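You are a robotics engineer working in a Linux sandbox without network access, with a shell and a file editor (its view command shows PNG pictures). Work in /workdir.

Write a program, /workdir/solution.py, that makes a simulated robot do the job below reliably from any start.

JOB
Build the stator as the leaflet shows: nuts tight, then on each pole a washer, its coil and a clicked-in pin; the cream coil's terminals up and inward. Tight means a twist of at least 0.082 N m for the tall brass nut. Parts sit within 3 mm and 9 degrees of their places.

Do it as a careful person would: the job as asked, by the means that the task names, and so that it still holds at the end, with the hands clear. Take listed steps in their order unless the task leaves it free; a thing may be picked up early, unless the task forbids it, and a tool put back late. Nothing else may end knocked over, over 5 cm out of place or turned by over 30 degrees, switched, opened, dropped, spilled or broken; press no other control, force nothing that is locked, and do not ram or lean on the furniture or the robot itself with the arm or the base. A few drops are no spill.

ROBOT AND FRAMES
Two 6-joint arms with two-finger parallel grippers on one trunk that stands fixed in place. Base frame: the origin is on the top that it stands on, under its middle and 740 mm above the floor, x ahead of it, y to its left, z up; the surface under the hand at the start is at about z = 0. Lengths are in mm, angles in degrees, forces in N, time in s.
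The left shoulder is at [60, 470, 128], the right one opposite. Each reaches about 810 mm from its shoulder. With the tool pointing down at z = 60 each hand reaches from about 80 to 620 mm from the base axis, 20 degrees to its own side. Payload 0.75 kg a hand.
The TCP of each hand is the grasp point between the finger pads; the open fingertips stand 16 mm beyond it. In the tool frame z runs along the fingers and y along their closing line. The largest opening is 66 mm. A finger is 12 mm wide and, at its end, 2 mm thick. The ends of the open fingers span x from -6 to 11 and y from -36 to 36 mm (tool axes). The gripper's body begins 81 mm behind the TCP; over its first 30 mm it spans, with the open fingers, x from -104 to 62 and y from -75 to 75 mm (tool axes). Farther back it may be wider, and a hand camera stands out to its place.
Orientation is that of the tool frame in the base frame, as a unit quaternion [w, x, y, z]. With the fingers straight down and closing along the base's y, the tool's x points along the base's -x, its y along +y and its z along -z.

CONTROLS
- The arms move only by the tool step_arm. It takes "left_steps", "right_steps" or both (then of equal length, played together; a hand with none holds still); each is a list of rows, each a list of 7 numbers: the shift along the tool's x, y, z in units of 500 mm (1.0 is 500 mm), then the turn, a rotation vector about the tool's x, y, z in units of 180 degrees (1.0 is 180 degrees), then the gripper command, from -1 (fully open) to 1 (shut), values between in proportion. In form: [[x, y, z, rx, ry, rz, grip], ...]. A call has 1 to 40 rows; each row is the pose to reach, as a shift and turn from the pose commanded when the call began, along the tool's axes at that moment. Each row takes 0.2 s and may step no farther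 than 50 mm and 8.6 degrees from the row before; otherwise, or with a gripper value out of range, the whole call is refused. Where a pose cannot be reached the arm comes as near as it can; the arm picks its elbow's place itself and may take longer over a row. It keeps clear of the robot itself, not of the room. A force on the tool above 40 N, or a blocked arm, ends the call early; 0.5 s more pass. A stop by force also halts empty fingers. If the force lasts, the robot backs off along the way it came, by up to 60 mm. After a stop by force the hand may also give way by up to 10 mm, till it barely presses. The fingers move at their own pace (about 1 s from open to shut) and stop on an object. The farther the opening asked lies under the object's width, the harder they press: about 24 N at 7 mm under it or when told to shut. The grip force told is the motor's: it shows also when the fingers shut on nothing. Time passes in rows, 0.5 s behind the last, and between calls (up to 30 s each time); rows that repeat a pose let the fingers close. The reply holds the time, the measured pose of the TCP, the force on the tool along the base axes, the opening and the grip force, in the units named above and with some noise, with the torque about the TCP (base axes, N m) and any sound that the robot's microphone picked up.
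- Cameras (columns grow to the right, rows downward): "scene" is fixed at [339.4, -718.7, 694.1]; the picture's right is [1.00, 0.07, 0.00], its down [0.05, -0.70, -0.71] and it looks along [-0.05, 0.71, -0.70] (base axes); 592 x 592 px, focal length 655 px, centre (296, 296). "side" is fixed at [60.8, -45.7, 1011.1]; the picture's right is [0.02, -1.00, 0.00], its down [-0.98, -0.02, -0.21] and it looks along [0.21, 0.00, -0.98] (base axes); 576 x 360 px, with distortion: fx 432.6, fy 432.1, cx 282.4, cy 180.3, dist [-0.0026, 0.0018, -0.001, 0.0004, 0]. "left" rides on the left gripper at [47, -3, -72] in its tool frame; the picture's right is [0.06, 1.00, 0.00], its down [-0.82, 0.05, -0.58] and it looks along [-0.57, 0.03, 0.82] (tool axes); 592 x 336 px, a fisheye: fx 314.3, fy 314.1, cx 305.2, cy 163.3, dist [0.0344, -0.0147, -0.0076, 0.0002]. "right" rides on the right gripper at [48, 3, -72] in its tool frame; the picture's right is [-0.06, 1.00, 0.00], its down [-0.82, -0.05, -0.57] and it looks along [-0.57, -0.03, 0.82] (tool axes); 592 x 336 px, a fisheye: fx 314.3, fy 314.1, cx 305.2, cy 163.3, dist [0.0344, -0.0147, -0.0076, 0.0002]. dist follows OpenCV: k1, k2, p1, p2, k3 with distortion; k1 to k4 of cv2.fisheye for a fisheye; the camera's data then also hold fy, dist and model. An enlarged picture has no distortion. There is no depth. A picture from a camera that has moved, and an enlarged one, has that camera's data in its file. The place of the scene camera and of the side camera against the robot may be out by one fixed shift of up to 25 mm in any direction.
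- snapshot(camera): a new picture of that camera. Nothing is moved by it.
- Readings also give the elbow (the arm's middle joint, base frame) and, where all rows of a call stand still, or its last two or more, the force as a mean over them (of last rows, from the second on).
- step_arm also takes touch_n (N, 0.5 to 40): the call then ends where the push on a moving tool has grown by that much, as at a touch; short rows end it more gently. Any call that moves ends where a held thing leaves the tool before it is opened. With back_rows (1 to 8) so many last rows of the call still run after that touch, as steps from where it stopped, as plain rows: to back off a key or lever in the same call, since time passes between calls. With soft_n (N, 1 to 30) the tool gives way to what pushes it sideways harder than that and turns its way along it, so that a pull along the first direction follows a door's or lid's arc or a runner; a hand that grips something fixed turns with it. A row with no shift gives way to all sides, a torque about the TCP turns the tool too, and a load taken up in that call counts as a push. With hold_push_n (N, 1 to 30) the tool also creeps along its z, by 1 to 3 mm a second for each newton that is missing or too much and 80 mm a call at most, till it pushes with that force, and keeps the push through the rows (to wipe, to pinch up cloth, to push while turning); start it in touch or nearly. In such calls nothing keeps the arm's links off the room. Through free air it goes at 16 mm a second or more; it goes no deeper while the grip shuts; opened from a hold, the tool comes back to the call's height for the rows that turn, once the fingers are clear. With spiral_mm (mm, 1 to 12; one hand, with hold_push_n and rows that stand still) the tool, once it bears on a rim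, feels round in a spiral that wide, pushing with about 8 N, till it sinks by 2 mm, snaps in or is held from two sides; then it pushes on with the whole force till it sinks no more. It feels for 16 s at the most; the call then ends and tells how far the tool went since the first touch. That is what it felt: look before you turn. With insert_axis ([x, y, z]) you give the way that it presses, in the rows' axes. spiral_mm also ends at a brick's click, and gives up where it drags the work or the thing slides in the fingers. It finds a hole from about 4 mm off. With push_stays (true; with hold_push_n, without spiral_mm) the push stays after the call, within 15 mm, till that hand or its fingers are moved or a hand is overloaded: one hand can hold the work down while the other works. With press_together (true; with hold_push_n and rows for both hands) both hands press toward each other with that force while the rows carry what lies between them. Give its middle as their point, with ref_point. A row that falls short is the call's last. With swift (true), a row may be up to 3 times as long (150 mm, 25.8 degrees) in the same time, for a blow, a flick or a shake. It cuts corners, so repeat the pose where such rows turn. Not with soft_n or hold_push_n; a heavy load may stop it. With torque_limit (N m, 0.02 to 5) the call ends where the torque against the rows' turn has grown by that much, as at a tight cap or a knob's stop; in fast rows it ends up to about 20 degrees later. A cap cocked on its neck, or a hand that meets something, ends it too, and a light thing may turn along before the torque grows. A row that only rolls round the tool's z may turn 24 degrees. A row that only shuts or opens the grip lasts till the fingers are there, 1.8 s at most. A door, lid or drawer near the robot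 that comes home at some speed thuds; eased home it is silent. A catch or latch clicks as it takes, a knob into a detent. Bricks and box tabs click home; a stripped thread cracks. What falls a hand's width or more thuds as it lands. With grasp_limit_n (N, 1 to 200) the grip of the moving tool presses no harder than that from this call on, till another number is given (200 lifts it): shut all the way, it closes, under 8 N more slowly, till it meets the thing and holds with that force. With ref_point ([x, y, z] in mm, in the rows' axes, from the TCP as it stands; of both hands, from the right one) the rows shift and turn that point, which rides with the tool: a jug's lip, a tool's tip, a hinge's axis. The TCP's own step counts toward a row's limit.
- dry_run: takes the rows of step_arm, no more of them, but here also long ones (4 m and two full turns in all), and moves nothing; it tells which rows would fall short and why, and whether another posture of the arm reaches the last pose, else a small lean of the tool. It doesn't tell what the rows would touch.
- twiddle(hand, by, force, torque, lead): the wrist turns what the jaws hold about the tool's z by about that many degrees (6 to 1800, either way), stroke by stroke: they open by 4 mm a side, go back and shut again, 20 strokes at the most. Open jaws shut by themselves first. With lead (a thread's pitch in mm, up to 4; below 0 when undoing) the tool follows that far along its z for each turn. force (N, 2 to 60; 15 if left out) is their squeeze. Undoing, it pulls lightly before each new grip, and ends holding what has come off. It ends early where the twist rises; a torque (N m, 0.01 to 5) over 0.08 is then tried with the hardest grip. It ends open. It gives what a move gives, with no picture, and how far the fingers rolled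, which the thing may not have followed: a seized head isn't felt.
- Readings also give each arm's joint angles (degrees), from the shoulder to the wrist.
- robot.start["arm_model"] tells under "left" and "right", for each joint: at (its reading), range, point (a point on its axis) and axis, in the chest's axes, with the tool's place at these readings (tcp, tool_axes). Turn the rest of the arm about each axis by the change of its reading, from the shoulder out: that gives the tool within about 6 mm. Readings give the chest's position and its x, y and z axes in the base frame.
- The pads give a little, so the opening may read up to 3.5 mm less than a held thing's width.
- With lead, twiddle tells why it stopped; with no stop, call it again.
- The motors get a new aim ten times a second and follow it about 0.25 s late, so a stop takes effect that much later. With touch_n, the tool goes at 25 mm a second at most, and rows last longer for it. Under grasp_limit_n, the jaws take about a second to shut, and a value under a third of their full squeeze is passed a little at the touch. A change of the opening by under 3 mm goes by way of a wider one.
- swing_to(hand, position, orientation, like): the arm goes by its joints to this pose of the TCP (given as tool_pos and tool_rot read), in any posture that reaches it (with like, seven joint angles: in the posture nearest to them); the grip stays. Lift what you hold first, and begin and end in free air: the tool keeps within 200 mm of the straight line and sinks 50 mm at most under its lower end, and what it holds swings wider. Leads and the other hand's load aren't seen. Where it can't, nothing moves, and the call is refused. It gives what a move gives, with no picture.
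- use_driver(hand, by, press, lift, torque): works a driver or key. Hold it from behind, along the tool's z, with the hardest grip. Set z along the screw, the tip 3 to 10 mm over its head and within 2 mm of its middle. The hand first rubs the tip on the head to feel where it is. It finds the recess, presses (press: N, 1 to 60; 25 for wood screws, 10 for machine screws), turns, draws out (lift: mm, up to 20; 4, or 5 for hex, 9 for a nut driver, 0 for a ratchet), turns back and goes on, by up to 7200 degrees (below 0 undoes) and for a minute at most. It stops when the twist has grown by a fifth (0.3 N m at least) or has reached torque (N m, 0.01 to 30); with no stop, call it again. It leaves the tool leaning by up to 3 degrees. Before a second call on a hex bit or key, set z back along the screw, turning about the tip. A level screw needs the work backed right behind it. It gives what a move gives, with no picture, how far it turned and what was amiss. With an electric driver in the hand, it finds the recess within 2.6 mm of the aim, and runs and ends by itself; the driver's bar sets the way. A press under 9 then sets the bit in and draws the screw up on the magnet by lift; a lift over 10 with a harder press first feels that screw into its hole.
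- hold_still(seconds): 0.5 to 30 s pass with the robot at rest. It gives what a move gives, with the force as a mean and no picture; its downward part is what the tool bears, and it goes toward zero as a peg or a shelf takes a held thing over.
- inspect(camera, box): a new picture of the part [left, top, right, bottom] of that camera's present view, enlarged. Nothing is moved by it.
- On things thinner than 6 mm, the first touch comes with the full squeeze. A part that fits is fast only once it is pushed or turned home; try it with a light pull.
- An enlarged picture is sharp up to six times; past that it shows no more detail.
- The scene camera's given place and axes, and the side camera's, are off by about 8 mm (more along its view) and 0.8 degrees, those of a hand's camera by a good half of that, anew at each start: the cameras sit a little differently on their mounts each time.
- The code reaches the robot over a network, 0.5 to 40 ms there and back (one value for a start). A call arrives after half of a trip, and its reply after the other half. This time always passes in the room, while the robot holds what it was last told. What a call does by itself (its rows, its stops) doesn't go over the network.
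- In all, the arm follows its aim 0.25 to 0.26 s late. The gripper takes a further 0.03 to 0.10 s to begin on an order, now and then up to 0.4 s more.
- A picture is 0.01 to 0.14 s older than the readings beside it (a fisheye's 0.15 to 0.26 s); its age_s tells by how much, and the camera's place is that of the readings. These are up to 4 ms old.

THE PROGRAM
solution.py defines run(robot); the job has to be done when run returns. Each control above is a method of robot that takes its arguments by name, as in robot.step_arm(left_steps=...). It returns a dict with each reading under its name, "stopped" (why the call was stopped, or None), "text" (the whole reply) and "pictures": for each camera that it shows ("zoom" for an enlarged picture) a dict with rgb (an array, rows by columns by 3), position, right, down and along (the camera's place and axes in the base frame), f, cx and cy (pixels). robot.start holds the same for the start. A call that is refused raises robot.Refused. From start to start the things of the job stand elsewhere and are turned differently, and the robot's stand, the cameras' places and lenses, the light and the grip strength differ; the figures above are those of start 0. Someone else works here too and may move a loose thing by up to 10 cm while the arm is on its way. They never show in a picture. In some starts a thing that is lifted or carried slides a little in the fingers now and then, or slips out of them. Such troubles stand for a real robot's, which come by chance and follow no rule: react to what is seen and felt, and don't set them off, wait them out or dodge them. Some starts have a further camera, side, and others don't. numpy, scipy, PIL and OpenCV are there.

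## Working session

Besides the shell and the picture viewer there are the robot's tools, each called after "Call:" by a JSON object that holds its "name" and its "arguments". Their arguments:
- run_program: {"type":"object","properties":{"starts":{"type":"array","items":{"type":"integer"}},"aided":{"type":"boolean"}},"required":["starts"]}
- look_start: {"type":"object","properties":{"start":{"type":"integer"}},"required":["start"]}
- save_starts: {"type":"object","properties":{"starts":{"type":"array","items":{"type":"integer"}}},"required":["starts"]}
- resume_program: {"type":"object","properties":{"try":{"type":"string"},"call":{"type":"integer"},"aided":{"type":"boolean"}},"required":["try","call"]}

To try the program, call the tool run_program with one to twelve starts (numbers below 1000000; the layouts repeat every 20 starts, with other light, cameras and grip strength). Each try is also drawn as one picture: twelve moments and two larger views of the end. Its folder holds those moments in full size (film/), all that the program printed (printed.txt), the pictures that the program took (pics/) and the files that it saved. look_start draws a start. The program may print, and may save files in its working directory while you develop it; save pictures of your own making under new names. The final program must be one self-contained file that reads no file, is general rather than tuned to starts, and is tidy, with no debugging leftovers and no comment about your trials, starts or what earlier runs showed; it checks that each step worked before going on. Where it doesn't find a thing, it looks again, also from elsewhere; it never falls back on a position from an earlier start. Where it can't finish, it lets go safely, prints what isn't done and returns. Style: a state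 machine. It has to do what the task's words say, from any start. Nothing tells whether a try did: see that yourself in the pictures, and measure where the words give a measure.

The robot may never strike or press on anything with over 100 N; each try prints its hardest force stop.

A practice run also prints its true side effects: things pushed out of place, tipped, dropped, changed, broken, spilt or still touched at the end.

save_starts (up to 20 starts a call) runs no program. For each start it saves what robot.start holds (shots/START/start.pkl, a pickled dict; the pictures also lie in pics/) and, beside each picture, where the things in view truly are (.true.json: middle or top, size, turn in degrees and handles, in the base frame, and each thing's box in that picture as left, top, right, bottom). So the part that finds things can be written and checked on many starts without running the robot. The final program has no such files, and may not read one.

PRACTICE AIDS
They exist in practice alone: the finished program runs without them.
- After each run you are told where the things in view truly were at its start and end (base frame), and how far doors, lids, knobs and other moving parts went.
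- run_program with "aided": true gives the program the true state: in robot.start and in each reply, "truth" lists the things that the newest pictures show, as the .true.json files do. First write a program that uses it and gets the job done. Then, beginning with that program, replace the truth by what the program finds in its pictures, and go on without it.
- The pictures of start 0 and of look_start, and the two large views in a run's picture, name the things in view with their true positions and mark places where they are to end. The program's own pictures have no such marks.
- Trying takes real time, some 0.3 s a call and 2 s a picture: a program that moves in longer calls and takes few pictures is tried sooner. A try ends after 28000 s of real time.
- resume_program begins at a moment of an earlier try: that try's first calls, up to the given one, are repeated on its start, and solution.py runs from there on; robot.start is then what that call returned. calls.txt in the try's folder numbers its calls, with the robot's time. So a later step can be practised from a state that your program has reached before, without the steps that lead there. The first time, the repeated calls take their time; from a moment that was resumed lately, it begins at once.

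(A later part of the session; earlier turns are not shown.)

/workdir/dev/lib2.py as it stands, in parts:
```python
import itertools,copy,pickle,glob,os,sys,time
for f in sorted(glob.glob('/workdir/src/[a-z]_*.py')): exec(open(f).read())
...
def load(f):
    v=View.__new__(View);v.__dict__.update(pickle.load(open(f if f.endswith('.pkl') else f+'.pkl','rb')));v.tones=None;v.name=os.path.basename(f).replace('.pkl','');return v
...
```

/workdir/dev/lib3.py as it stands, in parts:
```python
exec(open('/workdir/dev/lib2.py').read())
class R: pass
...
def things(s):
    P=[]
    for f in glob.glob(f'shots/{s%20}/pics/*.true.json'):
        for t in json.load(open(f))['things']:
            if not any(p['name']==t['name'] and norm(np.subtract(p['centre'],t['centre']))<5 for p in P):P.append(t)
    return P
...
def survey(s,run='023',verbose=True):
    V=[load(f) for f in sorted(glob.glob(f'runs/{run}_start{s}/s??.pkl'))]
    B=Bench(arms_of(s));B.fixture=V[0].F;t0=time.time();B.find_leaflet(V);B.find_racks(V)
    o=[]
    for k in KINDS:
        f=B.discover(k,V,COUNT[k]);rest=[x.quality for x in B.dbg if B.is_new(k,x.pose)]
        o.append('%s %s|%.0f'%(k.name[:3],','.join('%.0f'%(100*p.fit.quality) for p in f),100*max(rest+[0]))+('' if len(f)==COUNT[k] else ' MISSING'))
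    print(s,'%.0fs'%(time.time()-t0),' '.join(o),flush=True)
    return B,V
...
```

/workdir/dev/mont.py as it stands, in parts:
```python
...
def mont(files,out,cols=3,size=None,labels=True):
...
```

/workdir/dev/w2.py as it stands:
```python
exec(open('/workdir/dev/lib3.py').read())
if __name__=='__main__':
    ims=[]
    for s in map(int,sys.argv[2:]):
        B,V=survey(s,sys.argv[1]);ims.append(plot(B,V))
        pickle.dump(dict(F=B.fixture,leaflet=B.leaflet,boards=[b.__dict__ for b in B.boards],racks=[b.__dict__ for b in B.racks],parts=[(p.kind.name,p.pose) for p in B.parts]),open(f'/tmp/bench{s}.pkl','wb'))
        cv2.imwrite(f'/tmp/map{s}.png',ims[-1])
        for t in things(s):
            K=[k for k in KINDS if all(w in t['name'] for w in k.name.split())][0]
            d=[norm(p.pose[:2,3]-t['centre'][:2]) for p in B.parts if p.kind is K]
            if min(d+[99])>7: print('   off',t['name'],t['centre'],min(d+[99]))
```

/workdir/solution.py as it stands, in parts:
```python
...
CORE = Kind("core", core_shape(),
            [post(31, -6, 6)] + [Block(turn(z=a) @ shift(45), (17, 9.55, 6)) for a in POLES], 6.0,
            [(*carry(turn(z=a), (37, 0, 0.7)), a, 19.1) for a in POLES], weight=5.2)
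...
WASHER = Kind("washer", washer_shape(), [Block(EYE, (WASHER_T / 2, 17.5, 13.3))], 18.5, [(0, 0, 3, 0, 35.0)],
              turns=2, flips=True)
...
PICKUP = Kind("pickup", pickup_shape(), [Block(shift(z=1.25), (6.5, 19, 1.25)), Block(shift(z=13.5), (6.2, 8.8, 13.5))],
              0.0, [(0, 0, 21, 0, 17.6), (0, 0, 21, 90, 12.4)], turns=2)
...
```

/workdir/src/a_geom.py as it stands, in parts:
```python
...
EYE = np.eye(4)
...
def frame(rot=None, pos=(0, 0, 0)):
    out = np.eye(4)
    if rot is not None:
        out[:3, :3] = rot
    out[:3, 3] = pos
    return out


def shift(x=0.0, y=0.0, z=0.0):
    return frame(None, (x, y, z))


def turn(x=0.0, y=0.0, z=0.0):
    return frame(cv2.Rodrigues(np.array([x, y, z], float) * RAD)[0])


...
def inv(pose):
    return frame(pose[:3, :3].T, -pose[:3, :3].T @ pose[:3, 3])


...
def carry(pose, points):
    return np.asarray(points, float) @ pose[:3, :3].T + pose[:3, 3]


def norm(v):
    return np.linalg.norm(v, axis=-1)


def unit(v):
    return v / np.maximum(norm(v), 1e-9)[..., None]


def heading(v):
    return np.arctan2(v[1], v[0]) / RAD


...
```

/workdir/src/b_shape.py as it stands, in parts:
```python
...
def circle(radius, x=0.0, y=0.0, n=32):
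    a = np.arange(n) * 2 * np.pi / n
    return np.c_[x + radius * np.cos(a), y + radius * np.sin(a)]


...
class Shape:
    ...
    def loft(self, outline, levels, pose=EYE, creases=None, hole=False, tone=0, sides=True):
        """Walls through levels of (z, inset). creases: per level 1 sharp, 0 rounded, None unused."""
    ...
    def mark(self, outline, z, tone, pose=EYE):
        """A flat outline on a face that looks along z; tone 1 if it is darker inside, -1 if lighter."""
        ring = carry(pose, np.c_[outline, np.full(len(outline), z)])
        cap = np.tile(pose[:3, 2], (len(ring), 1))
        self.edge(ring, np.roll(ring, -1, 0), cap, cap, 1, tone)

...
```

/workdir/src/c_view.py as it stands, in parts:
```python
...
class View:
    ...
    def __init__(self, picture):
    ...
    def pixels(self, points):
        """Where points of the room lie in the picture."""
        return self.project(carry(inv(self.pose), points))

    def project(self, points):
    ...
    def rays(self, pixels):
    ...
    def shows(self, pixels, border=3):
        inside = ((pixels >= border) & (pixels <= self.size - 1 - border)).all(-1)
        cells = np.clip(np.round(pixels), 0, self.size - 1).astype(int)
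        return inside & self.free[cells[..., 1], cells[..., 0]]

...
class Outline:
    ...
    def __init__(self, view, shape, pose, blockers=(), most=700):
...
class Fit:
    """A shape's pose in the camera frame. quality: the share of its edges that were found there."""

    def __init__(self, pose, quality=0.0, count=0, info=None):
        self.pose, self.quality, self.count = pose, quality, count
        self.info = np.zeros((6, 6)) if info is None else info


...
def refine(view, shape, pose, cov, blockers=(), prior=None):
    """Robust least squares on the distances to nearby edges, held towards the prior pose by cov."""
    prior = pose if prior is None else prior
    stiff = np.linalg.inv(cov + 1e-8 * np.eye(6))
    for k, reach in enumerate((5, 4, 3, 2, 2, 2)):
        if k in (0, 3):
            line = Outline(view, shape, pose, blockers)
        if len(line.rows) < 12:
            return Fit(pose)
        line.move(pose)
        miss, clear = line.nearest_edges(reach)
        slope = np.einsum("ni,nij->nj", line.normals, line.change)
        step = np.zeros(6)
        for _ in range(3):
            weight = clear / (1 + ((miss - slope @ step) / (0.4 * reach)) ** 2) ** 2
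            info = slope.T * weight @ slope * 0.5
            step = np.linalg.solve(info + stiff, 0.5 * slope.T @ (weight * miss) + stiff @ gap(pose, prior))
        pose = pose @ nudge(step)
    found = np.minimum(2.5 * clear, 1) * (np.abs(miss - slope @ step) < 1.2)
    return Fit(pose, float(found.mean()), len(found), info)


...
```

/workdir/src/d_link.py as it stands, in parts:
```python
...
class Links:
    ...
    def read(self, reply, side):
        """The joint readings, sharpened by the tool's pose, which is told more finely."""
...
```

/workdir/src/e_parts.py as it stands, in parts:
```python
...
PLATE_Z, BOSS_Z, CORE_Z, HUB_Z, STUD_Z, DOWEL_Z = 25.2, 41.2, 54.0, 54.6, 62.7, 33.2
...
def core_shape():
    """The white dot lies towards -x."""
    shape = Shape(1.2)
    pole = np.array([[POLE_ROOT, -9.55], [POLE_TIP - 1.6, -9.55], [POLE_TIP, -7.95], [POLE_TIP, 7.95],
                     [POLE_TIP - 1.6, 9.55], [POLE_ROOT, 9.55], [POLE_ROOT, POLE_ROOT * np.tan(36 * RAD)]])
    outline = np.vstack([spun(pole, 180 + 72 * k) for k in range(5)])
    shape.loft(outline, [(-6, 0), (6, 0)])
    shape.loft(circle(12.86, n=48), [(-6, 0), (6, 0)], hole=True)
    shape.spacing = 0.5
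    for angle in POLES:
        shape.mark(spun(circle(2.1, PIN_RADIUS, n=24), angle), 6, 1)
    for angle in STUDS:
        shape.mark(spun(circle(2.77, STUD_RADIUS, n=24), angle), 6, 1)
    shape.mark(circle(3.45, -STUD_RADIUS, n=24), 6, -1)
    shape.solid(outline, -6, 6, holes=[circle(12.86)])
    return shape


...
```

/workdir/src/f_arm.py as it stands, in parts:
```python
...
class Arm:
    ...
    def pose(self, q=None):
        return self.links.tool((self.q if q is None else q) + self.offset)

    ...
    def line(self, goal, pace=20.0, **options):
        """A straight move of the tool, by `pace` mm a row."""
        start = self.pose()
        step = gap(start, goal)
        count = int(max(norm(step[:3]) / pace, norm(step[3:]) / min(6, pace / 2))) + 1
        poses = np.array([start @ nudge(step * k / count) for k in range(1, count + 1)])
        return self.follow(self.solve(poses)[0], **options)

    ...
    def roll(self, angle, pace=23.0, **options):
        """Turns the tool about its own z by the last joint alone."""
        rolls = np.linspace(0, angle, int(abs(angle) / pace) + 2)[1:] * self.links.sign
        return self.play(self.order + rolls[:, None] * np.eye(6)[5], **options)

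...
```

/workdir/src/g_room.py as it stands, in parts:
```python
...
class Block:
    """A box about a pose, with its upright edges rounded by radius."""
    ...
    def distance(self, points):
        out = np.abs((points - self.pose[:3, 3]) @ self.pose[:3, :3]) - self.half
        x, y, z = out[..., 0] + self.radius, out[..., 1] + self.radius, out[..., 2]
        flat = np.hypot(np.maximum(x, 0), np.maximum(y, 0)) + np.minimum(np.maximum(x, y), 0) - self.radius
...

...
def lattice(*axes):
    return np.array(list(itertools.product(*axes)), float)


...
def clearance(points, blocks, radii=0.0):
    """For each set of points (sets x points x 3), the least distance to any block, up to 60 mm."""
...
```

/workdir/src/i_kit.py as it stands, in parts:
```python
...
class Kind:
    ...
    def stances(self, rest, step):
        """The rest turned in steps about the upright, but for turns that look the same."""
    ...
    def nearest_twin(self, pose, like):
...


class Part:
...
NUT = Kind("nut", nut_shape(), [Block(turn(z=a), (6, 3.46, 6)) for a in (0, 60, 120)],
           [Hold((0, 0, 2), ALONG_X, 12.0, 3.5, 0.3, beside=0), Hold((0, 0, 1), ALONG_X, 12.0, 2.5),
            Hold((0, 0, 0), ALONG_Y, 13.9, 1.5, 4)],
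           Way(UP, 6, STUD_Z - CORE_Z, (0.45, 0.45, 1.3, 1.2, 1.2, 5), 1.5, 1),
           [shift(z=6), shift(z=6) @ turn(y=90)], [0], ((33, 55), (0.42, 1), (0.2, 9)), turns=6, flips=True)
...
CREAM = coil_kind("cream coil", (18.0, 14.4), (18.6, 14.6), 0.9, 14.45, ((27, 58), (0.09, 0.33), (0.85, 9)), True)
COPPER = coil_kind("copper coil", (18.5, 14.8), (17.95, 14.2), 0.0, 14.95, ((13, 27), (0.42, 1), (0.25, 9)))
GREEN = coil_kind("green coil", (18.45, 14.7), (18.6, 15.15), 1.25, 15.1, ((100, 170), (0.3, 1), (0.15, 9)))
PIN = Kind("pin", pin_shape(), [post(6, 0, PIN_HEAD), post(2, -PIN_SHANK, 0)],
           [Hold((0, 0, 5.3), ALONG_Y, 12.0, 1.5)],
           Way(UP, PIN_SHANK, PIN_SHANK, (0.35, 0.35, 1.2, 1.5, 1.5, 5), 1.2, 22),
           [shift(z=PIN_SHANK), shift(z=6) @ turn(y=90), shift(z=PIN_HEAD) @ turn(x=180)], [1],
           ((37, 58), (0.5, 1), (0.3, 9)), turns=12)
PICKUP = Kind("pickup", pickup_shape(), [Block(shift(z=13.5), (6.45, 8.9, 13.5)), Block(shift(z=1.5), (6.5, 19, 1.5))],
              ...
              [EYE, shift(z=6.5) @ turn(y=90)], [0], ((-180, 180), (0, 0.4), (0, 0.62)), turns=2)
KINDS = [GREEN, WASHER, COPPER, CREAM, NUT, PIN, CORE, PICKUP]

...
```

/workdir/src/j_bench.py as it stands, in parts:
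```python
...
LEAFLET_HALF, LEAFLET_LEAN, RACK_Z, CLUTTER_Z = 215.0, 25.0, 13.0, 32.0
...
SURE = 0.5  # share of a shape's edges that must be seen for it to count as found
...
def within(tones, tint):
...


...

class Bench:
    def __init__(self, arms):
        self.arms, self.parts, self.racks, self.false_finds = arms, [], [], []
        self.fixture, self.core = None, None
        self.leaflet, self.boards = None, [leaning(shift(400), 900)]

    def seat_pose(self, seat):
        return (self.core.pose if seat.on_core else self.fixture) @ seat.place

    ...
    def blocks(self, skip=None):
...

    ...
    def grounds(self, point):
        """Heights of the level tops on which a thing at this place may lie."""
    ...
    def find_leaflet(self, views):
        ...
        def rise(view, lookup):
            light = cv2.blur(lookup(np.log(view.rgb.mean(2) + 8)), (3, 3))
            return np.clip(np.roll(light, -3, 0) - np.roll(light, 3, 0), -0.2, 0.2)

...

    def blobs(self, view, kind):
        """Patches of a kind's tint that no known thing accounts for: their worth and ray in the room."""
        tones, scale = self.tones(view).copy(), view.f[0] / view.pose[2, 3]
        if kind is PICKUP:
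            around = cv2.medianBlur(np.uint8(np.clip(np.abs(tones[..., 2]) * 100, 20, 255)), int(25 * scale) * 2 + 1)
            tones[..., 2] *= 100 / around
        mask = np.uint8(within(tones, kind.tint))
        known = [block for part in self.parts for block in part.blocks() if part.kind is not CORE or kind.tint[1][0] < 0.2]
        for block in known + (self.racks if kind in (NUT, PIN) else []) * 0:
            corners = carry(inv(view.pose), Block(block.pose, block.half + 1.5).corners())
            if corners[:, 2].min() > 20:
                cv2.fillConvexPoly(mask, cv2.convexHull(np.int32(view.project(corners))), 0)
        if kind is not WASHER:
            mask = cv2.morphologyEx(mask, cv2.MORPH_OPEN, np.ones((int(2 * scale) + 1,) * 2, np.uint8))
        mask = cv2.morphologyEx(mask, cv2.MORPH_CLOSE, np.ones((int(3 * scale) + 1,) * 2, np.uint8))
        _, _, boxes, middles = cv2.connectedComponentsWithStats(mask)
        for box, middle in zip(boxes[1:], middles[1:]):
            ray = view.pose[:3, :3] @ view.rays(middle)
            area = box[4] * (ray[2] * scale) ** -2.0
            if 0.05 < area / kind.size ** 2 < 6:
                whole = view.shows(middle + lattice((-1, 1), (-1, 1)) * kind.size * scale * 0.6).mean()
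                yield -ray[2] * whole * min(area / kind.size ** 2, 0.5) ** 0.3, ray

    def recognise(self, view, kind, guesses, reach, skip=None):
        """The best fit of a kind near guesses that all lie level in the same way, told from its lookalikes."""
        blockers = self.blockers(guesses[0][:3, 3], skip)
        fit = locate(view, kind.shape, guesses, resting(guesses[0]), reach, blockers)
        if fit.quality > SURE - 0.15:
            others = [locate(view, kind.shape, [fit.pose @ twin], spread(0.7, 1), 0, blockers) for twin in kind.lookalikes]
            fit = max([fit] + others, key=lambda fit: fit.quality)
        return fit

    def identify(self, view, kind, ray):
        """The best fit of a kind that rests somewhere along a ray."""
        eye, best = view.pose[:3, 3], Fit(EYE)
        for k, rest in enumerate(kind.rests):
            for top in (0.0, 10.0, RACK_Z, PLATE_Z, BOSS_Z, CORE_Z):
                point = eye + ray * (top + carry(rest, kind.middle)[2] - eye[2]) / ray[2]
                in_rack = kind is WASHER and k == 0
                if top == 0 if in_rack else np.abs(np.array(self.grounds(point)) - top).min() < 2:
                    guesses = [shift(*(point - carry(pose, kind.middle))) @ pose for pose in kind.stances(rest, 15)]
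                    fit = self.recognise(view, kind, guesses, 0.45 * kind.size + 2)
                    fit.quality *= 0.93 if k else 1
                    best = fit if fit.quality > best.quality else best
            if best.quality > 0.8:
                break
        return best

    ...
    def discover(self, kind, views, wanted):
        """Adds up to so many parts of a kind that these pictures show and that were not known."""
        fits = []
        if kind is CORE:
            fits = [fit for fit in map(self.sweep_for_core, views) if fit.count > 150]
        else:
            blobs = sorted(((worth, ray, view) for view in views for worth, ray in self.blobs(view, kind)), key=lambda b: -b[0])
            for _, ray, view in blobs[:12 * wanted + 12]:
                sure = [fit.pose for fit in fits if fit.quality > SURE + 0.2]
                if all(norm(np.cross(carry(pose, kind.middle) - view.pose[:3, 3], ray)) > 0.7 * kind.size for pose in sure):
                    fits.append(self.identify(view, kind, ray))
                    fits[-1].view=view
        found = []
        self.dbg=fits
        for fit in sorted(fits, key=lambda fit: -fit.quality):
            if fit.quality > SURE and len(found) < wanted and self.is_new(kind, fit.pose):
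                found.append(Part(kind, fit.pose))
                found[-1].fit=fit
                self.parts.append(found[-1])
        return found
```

View /tmp/m.png

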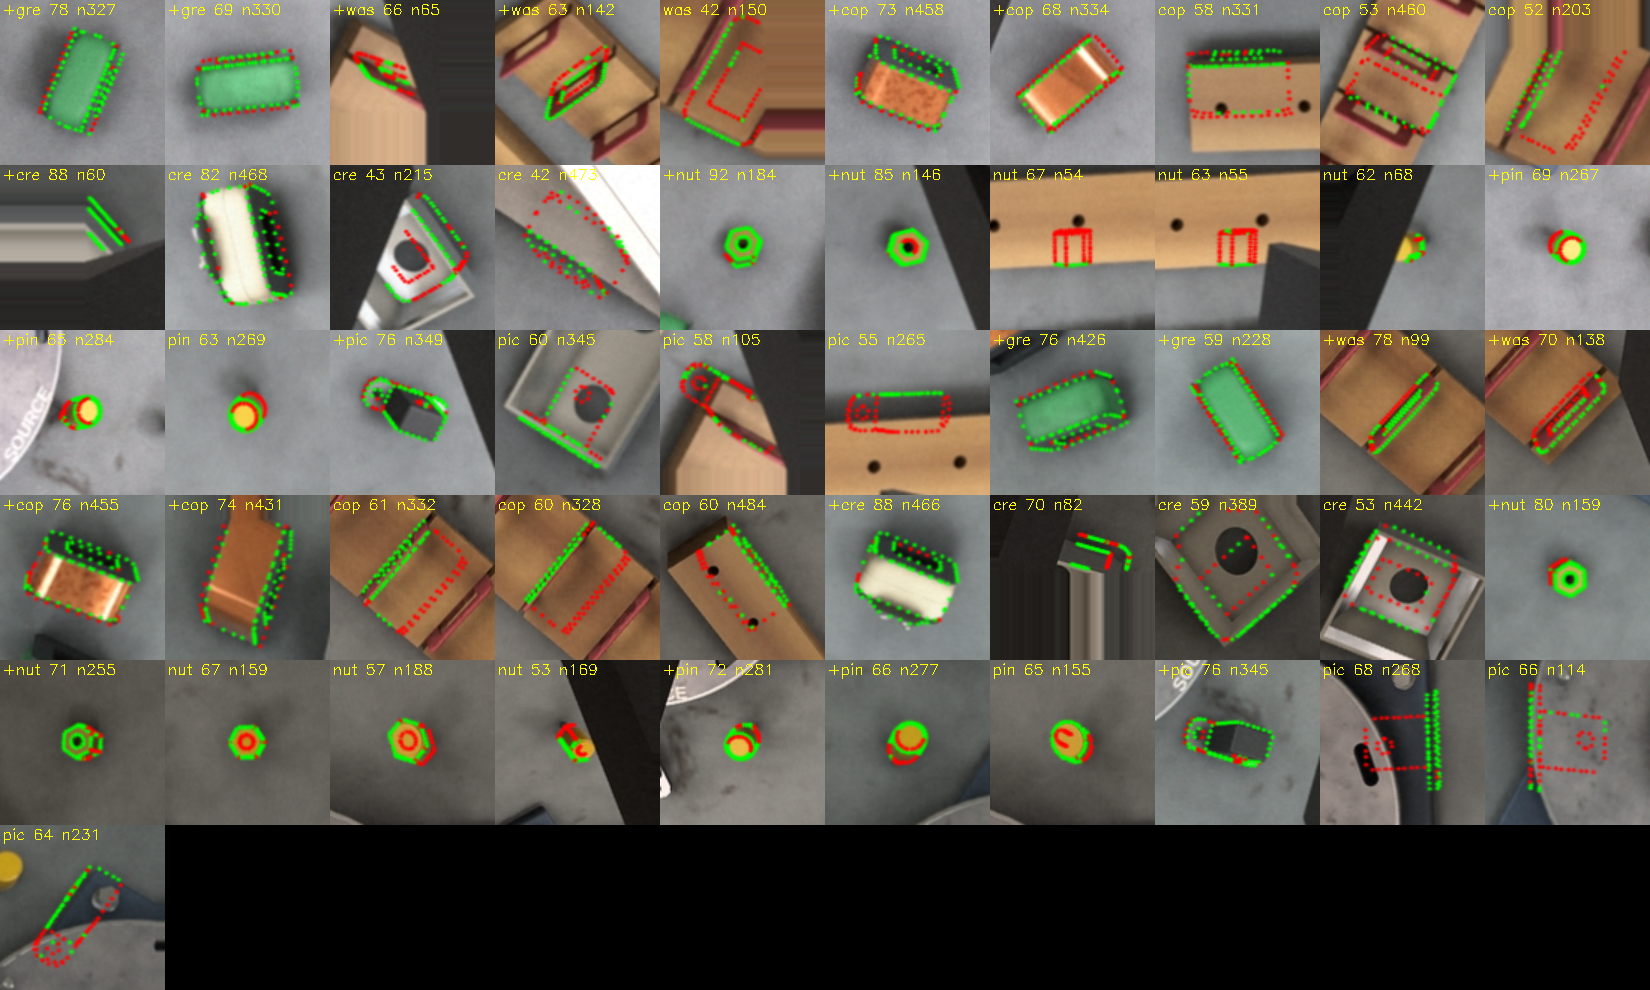

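```bash
cd /workdir; python3 - <<'E'
p='src/c_view.py';s=open(p).read()
s=s.replace('''    def __init__(self, pose, quality=0.0, count=0, info=None):
        self.pose, self.quality, self.count = pose, quality, count
''','''    def __init__(self, pose, quality=0.0, count=0, share=0.0, info=None):
        self.pose, self.quality, self.count, self.share = pose, quality, count, share
''').replace('''"""A shape's pose in the camera frame. quality: the share of its edges that were found there."""''',
'''"""A shape's pose; how many of its edge samples, and what share of them, lie in the picture;
    and quality: the share of those at which an edge was found."""''').replace("len(found), info)","len(found), line.share, info)")
open(p,'w').write(s)
p='src/e_parts.py';s=open(p).read()
s=s.replace('''    shape.loft(outline, [(-6, 0), (6, 0)])
    for face in (EYE, turn(x=180)):
        shape.mark(circle(2.8), 6, 1, face)''','''    shape.loft(outline, [(-6, 0), (6, 0)])
    shape.spacing = 0.25
    for face in (EYE, turn(x=180)):
        shape.mark(circle(2.8), 6, 1, face)''')
open(p,'w').write(s)
p='src/j_bench.py';s=open(p).read()
i=s.index('    def blobs(');j=s.index('    def recognise(')
s=s[:i]+'''    def tinted(self, view, kind):
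        """Where a picture has a kind's tint and no known part accounts for it."""
        tones, scale = self.tones(view).copy(), view.f[0] / view.pose[2, 3]
        if kind is PICKUP:
            around = cv2.medianBlur(np.uint8(np.clip(np.abs(tones[..., 2]) * 100, 20, 255)), int(25 * scale) * 2 + 1)
            tones[..., 2] *= 100 / around
        mask = np.uint8(within(tones, kind.tint))
        for part in self.parts:
            for block in part.blocks() if part.kind is not CORE else ():
                corners = carry(inv(view.pose), Block(block.pose, block.half + 1.5).corners())
                if corners[:, 2].min() > 20:
                    cv2.fillConvexPoly(mask, cv2.convexHull(np.int32(view.project(corners))), 0)
        return mask

'''+s[j:]
s=s.replace('''class Bench:''','''def blobs(view, kind, mask):
    """The patches in a mask that are about a kind's size: how well each is seen, and its ray in the room."""
    scale = view.f[0] / view.pose[2, 3]
    if kind is not WASHER:
        mask = cv2.morphologyEx(mask, cv2.MORPH_OPEN, np.ones((int(2 * scale) + 1,) * 2, np.uint8))
    mask = cv2.morphologyEx(mask, cv2.MORPH_CLOSE, np.ones((int(3 * scale) + 1,) * 2, np.uint8))
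    _, _, boxes, middles = cv2.connectedComponentsWithStats(mask)
    for box, middle in zip(boxes[1:], middles[1:]):
        ray = view.pose[:3, :3] @ view.rays(middle)
        area = box[4] / (ray[2] * scale * kind.size) ** 2
        whole = view.shows(middle + lattice((-1, 1), (-1, 1)) * kind.size * scale * 0.5).mean()
        if 0.05 < area < 5 and whole > 0.5:
            yield -ray[2] * whole * min(area, 0.5) ** 0.3, ray


def agreement(view, kind, pose, mask):
    """Up to 1, as a mask is set within the part's outline and clear round it."""
    inside = np.zeros_like(mask)
    cv2.fillConvexPoly(inside, cv2.convexHull(np.int32(view.pixels(carry(pose, kind.shape.samples[::3, :3])))), 1)
    around = cv2.dilate(inside, np.ones((int(5 * view.f[0] / view.pose[2, 3]) * 2 + 1,) * 2, np.uint8)) > inside
    contrast = mask[inside > 0].sum() / (inside.sum() + 1) - 1.5 * mask[around].sum() / (around.sum() + 1)
    return np.clip(0.3 + contrast / (0.2 if kind is WASHER else 0.4), 0, 1)


class Bench:''')
s=s.replace('''    def identify(self, view, kind, ray):''','''    def identify(self, view, kind, ray, mask):''')
s=s.replace('''                    fit.quality *= 0.93 if k else 1
''','''                    fit.quality *= (0.93 if k else 1) * fit.share * agreement(view, kind, fit.pose, mask)
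''')
i=s.index('            blobs = sorted');j=s.index('                sure = [fit.pose')
s=s[:i]+'''            masks = [(view, self.tinted(view, kind)) for view in views]
            patches = [(worth, ray, view, mask) for view, mask in masks for worth, ray in blobs(view, kind, mask)]
            for _, ray, view, mask in sorted(patches, key=lambda patch: -patch[0])[:12 * wanted + 20]:
'''+s[j:]
s=s.replace("self.identify(view, kind, ray))","self.identify(view, kind, ray, mask))")
s=s.replace("fit for fit in map(self.sweep_for_core, views) if fit.count > 150","fit for fit in map(self.sweep_for_core, views) if fit.share > 0.6")
open(p,'w').write(s)
E
(python3 dev/w2.py 023 0 1 2 3 > /tmp/a.txt &  python3 dev/w2.py 023 4 5 6 7 9 > /tmp/b.txt; wait); cat /tmp/a.txt /tmp/b.txt
```

```text
0 87s gre 78,69|0 was 90,73,68,65,63|44 cop 73,68|34 cre 82|42 nut 93,76|56 pin 71,71,67,65,64|0 cor 87|21 pic 76|55
1 100s gre 76,59|0 was 98,83,83,78,70|0 cop 76,67|44 cre 88|53 nut 84,74|55 pin 82,79,76,72,66|65 cor 79|21 pic 76|51
2 83s gre 77,69|0 was 96,95,92,92,84|75 cop 75,62|40 cre 75|31 nut 96,87|54 pin 77,71,70,62,62|60 cor 87|17 pic 73|59
   off five-pole core [379.0, 125.0, 6.0] 12.003721738159529
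   off red pole washer [230.0, -245.0, 19.0] 11.4239839507833
   off cream source coil [400.0, -99.0, 18.0] 12.251416463013681
   off red pole washer [222.0, -276.0, 19.0] 8.27258830618568
   off copper lighting coil [382.0, 273.0, 15.0] 8.642814271655547
   off red pole washer [215.0, -307.0, 19.0] 23.001013065261073
   off green charging coil [226.0, 83.0, 15.0] 8.677938188273094
   off red pole washer [207.0, -338.0, 19.0] 10.361580183289938
   off green charging coil [186.0, 18.0, 15.0] 9.231189426274167
   off red pole washer [199.0, -370.0, 19.0] 12.524405384325778
   off copper lighting coil [266.0, 150.0, 15.0] 7.649906407474211
   off black pickup [160.0, -174.0, 14.0] 10.62789498259482
   off tall brass nut [435.0, -214.0, 6.0] 13.555783894075768
   off tall brass nut [317.0, -414.0, 6.0] 13.342438966630993
   off yellow locking pin [94.0, -236.0, 11.0] 10.22748980859825
   off yellow locking pin [193.0, -88.0, 11.0] 9.601182949262919
3 86s gre 92,74|0 was 77,76,73,72,63|0 cop 78,72|44 cre 82|54 nut 90,86|53 pin 81,77,77,74,66|0 cor 85|15 pic 85|58
4 96s gre 81,79|0 was 96,93,87,86,76|66 cop 77,77|49 cre 81|51 nut 86,84|56 pin 75,73,72,71,64|57 cor 98|85 pic 90|44
   off red pole washer [135.0, -265.0, 19.0] 10.181992601475997
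   off tall brass nut [462.0, -378.0, 6.0] 7.71818471081175
5 99s gre 90,76|0 was 87,84,81,80,79|0 cop 76,75|35 cre 89|47 nut 87,73|50 pin 83,80,80,69,66|0 cor 88|25 pic 80|52
   off five-pole core [424.0, 246.0, 6.0] 8.442671760039833
   off red pole washer [243.0, -23.0, 19.0] 8.606446649676037
   off red pole washer [245.0, -55.0, 19.0] 9.761418759421618
   off red pole washer [248.0, -119.0, 19.0] 7.386265567064564
   off black pickup [165.0, -81.0, 14.0] 7.536828046554075
   off tall brass nut [499.0, 80.0, 6.0] 7.184563577830612
6 94s gre 90,89|0 was 100,96,89,77,72|36 cop 81,66|52 cre 83|50 nut 95,73|47 pin 80,79,67,66,65|0 cor 87|22 pic 78|52
   off cream source coil [116.0, 161.0, 18.0] 10.286629534564465
   off red pole washer [230.0, -154.0, 19.0] 7.289131686687548
   off copper lighting coil [195.0, 53.0, 15.0] 8.768720302482967
   off green charging coil [139.0, 277.0, 15.0] 8.1848392651935
   off red pole washer [239.0, -217.0, 19.0] 8.255030004678149
   off red pole washer [243.0, -249.0, 19.0] 7.3890333123440195
   off black pickup [394.0, -343.0, 14.0] 7.605209242266414
   off tall brass nut [418.0, -188.0, 6.0] 8.721433935907125
   off tall brass nut [298.0, 128.0, 6.0] 8.367196061193722
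   off yellow locking pin [64.0, 54.0, 11.0] 8.843749946282381
   off yellow locking pin [108.0, -274.0, 11.0] 8.3658563009928
7 94s gre 76,73|0 was 94,89,78,67,66|55 cop 81,70|45 cre |36 MISSING nut 78|48 MISSING pin 83,75,72,67|0 MISSING cor 86|18 pic 82|65
   off five-pole core [366.0, 69.0, 6.0] 8.413728031036529
   off cream source coil [394.0, -168.0, 18.0] 99
   off red pole washer [206.0, -266.0, 19.0] 7.074483306911898
   off red pole washer [229.0, -359.0, 19.0] 32.09646840844015
   off tall brass nut [434.0, -131.0, 6.0] 99
9 39s gre 92,83|0 was 97,96,93,92,79|55 cop 82,77|46 cre 81|55 nut 86,83|47 pin 83,74,71,68,64|63 cor 87|81 pic 73|56
```

```bash
cd /workdir; export OMP_NUM_THREADS=1 OPENBLAS_NUM_THREADS=1; python3 - <<'E'
exec(open('/workdir/dev/lib3.py').read())
for s in (0,2,4,5,6,7):
    b=pickle.load(open(f'/tmp/bench{s}.pkl','rb'));A=[];Bb=[]
    for t in things(s):
        if 'core' in t['name'] or 'washer' in t['name']: continue
        c=[p[:2,3] for n,p in b['parts'] if all(w in t['name'] for w in n.split())]
        c=min(c+[np.array([9e3,9e3])],key=lambda p:norm(p-t['centre'][:2]))
        if norm(c-t['centre'][:2])<20: A.append(t['centre'][:2]);Bb.append(c)
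    A=np.array(A);D=np.array(Bb)-A
    print(s,'leaflet',b['leaflet'][:2,3],heading(b['leaflet'][:,0]),'F',b['F'][:2,3]);print('   ',' '.join('(%d,%d):%.0f,%.0f'%(*a,*d) for a,d in zip(A,D)))
mont(['/tmp/map7.png','/tmp/map2.png'],'/tmp/m.png',2,900)
E
```

```text
0 leaflet [535.2  -52.17] 0.0 F [347.2  -50.17]
    (180,-41):-1,-1 (218,130):0,-0 (245,286):-0,-1 (463,28):-1,-2 (211,29):-1,0 (78,-301):-3,2 (462,-31):-1,-2 (395,-393):-4,-1 (259,-71):-2,1 (272,55):-2,1
2 leaflet [493.3  -72.15] 0.0 F [307.3  -44.15]
    (400,-99):10,8 (382,273):5,7 (226,83):7,5 (186,18):9,3 (266,150):7,4 (160,-174):9,6 (435,-214):11,8 (317,-414):11,7 (94,-236):7,8 (193,-88):8,5
4 leaflet [520.04 -81.56] 1.0 F [347.55 -53.56]
    (409,108):0,-5 (298,261):3,-3 (245,131):2,-3 (254,38):0,-4 (130,-54):-1,-2 (476,-227):-1,-6 (462,-378):-3,-7 (348,-368):-3,-6 (440,38):1,-6 (345,118):3,-5
5 leaflet [540.1   49.83] 0.0 F [354.1   51.83]
    (221,183):5,-3 (156,201):5,-1 (160,-6):6,-1 (60,270):3,-2 (289,175):6,2 (165,-81):7,3 (499,80):6,4 (400,-290):5,4 (449,-205):5,4 (444,-126):6,-1
6 leaflet [411.66  65.24] -5.0 F [289.89  -0.76]
    (116,161):-10,-1 (195,53):-8,-3 (139,277):-8,1 (352,338):-6,-1 (272,338):-6,-1 (394,-343):-8,-1 (418,-188):-9,-0 (298,128):-8,-0 (64,54):-9,-0 (108,-274):-8,-2
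7 leaflet [ 362.22 -215.82] 0.0 F [ 294.22 -101.82]
    (97,-19):-3,1 (191,41):-5,-1 (372,-239):-4,1 (207,-42):-5,-1 (389,-446):-3,-2 (139,-134):-4,-1 (138,-4):-5,0 (337,-416):-3,-2
```

View /tmp/m.png

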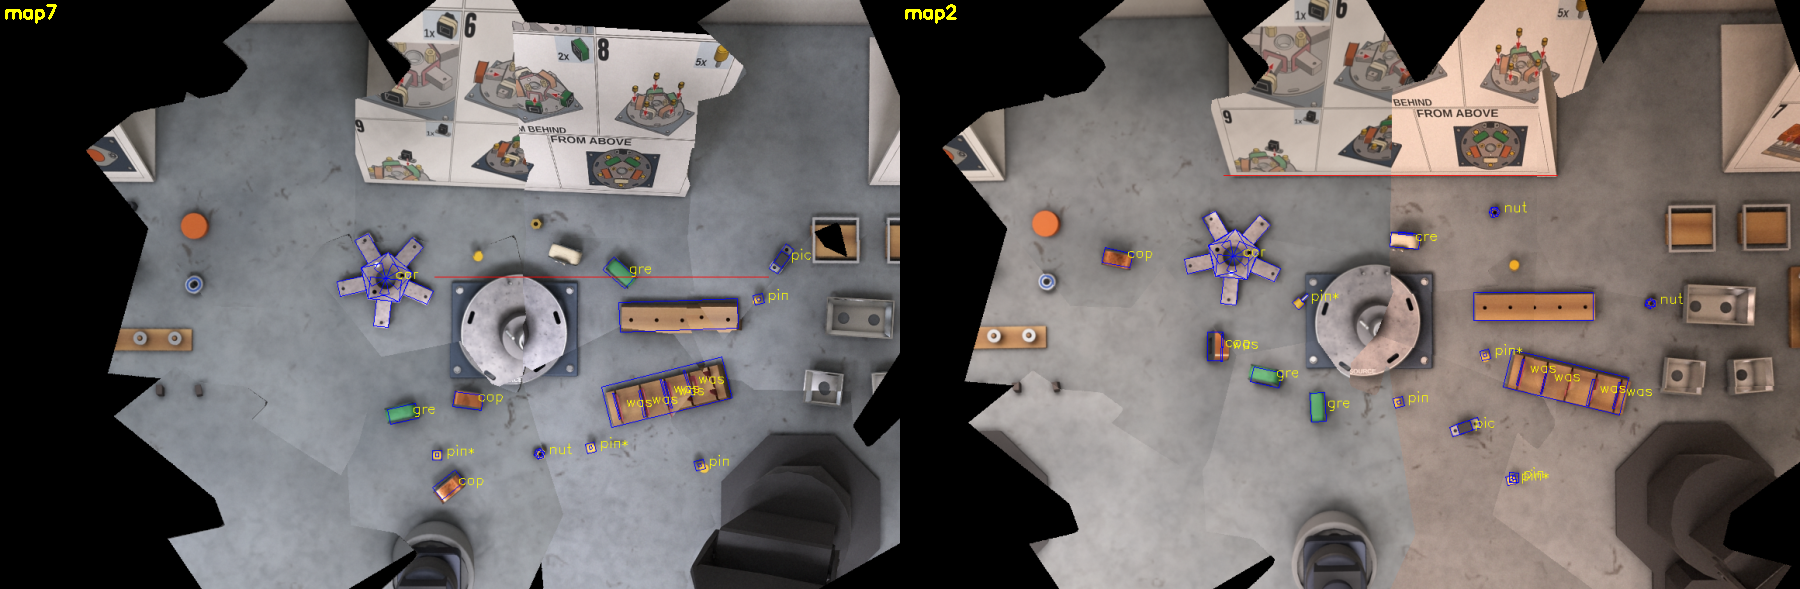

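```bash
cd /workdir; python3 - <<'E'
p='src/j_bench.py';s=open(p).read()
s=s.replace('''            return np.clip(np.roll(light, -3, 0) - np.roll(light, 3, 0), -0.2, 0.2)''','''            return np.pad(np.clip(light[6:] - light[:-6], -0.2, 0.2), ((3, 3), (0, 0)))''')
i=s.index('    def identify(')
s=s[:i]+'''    def identify(self, view, kind, ray, reach, skip=None):
        """The best fit of a kind that rests somewhere along a ray; unusual rests count for less."""
        eye, best = view.pose[:3, 3], Fit(EYE)
        for k, rest in enumerate(kind.rests):
            for top in (0.0, 10.0, RACK_Z, PLATE_Z, BOSS_Z, CORE_Z):
                point = eye + ray * (top + carry(rest, kind.middle)[2] - eye[2]) / ray[2]
                in_slot = kind is WASHER and k == 0
                if top == 0 if in_slot else np.abs(np.array(self.grounds(point)) - top).min() < 2:
                    guesses = [shift(*(point - carry(pose, kind.middle))) @ pose for pose in kind.stances(rest, 15)]
                    fit = self.recognise(view, kind, guesses, reach, skip)
                    fit.quality *= 0.9 ** min(k, 2) * min(1.0, fit.share + 0.15)
                    best = fit if fit.quality > best.quality else best
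            if best.quality > 0.8:
                break
        return best

    def sweep_for_core(self, view):
        pixels = lattice(*[np.linspace(0.17, 0.83, 4) * size for size in view.size])
        rays = view.rays(pixels) @ view.pose[:3, :3].T
        points = view.pose[:3, 3] + rays * ((6 - view.pose[2, 3]) / np.minimum(rays[:, 2:], -0.3))
        guesses = [shift(*point) @ turn(z=yaw) for point in points for yaw in np.arange(0, 72, 9)]
        return self.recognise(view, CORE, guesses, 60)

    def sightings(self, kind, views, most):
        """Fits of a kind wherever these pictures suggest one, each with its picture."""
        if kind is CORE:
            return [(fit, view) for fit, view in zip(map(self.sweep_for_core, views), views) if fit.share > 0.6]
        masks = {view: self.tinted(view, kind) for view in views}
        patches = [(worth, ray, view) for view in views for worth, ray in blobs(view, kind, masks[view])]
        sightings, sure = [], np.zeros((0, 3))
        for _, ray, view in sorted(patches, key=lambda patch: -patch[0])[:most]:
            if (norm(np.cross(sure - view.pose[:3, 3], ray)) > 0.7 * kind.size).all():
                fit = self.identify(view, kind, ray, 0.45 * kind.size + 2)
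                sightings.append((fit, view))
                if fit.quality * agreement(view, kind, fit.pose, masks[view]) > SURE + 0.22:
                    sure = np.vstack([sure, carry(fit.pose, kind.middle)])
        return sightings

    def is_new(self, kind, pose):
        point = carry(pose, kind.middle)
        taken = clearance(point[None, None], [block for part in self.parts for block in part.blocks()])[0] < 3
        return not taken and not any(other is kind and norm(point - at) < 6 for other, at in self.false_finds)

    def discover(self, kind, views, wanted):
        """Adds up to so many parts of a kind that these pictures show and that were not known."""
        sightings, found = self.sightings(kind, views, 10 * wanted + 16), []
        while len(found) < wanted:
            sightings = [(fit, view) for fit, view in sightings if fit.quality > SURE and self.is_new(kind, fit.pose)]
            masks = {view: kind.tint and self.tinted(view, kind) for view in {view for _, view in sightings}}
            worth = [fit.quality * (agreement(view, kind, fit.pose, masks[view]) if kind.tint else 1)
                     for fit, view in sightings]
            self.dbg=max(worth,default=0)
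            if max(worth, default=0) <= SURE:
                break
            found.append(Part(kind, sightings[np.argmax(worth)][0].pose))
            found[-1].q=max(worth)
            self.add(found[-1])
        return found

    def add(self, part):
        """A washer that stands on edge near the table tells of a rack round its foot."""
        self.parts.append(part)
        foot = np.r_[part.pose[:2, 3], RACK_Z / 2]
        if part.kind is WASHER and abs(part.pose[2, 2]) > 0.9 and all(rack.distance(foot) > 0 for rack in self.racks):
            self.racks.append(Block(shift(*foot) @ turn(z=heading(part.pose[:, 0])), (17, 22, RACK_Z / 2)))

    def examine(self, view, part):
        """Where a close picture shows a loose part that was last seen about there, or None."""
        kind, middle = part.kind, carry(part.pose, part.kind.middle)
        guesses = [shift(*middle) @ turn(z=yaw) @ shift(*-middle) @ part.pose for yaw in (0, -12, 12, -24, 24)]
        fit = self.recognise(view, kind, guesses, 9, part)
        if fit.quality < SURE + 0.2:
            other = self.identify(view, kind, unit(middle - view.pose[:3, 3]), 14, part)
            fit = other if other.quality > fit.quality else fit
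        return kind.nearest_twin(fit.pose, part.pose) if fit.quality > SURE and fit.share > 0.4 else None


'''
open(p,'w').write(s)
p='src/i_kit.py';s=open(p).read()
s=s.replace("KINDS = [GREEN, WASHER, COPPER, CREAM, NUT, PIN, CORE, PICKUP]","KINDS = [GREEN, COPPER, WASHER, CREAM, NUT, PIN, CORE, PICKUP]").replace("(0.3, 9)), turns=12)","(0.3, 9)), turns=24)")
open(p,'w').write(s)
p='dev/lib3.py';s=open(p).read()
s=s.replace(";rest=[x.quality for x in B.dbg if B.is_new(k,x.pose)]","").replace("""'%s %s|%.0f'%(k.name[:3],','.join('%.0f'%(100*p.fit.quality) for p in f),100*max(rest+[0]))""","""'%s %s'%(k.name[:3],','.join('%.0f%s'%(100*p.q,'*'*int(abs(p.pose[2,2])<.9 or k is PIN and p.pose[2,2]<0)) for p in f))""")
open(p,'w').write(s)
p='dev/w2.py';s=open(p).read()
s=s.replace("min(d+[99])>7","min(d+[99])>15");open(p,'w').write(s)
p='dev/lib2.py';s=open(p).read()
s="import os;os.environ['OMP_NUM_THREADS']=os.environ['OPENBLAS_NUM_THREADS']='1'\n"+s.replace("import itertools,","import enum,itertools,");open(p,'w').write(s)
E
(python3 dev/w2.py 023 0 1 2 3 > /tmp/a.txt &  python3 dev/w2.py 023 4 5 6 7 9 > /tmp/b.txt; wait); cat /tmp/a.txt /tmp/b.txt; grep -n "heard" -r runs/02[12]_start0/printed.txt | head -3 | cut -c1-400
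```

```text
0 36s gre 78,69 cop 73,68 was 90,73,68,65,63 cre 82 nut 93,76 pin 71,71,67,65,63 cor 87 pic 76
1 39s gre 76,59 cop 76,74 was 98,91,85,83,78 cre 88 nut 84,74 pin 82,79,76,72,66 cor 79 pic 76
2 35s gre 77,71 cop 75,71 was 99,95,92,92,75 cre 75 nut 96,87 pin 77,72*,70,60*,56 cor 87 pic 73
3 40s gre 92,74 cop 78,72 was 92,76,73,72,63 cre 82 nut 90,86 pin 82,77,74,74,66 cor 85 pic 85
4 43s gre 81,79 cop 77,77 was 96,93,87,86,74* cre 81 nut 86,84 pin 79,75,73,71,56 cor 98 pic 90
5 38s gre 90,76 cop 76,75 was 87,84,81,80,79 cre 89 nut 87,73 pin 80,80,72*,69,66 cor 88 pic 80
6 42s gre 90,89 cop 81,61 was 100,96,93,89,77 cre 83 nut 95,73 pin 80,79,66,65,64 cor 87 pic 78
7 44s gre 89,76 cop 81,70 was 94,90,78,68 MISSING cre 76 nut 88,78 pin 78,74,72*,67,62* cor 86 pic 82
   off red pole washer [229.0, -359.0, 19.0] 32.13074975850623
9 44s gre 92,83 cop 82,77 was 97,96,93,92,79 cre 81 nut 86,83 pin 74,72*,71,68,61 cor 87 pic 73
runs/021_start0/printed.txt:32:push 6 #320 [ -0.46  -0.75 -11.86] [-0.21 -0.5  -0.13] [0.8 2.2 7.4] 10.4 ['heard: snap']
runs/022_start0/printed.txt:17:in #356 t605 [ -0.23  -0.36 -10.37] [-0.3  -0.    0.01] [-0.8 -1.1  4.5] 10.4 ['heard: snap']
```

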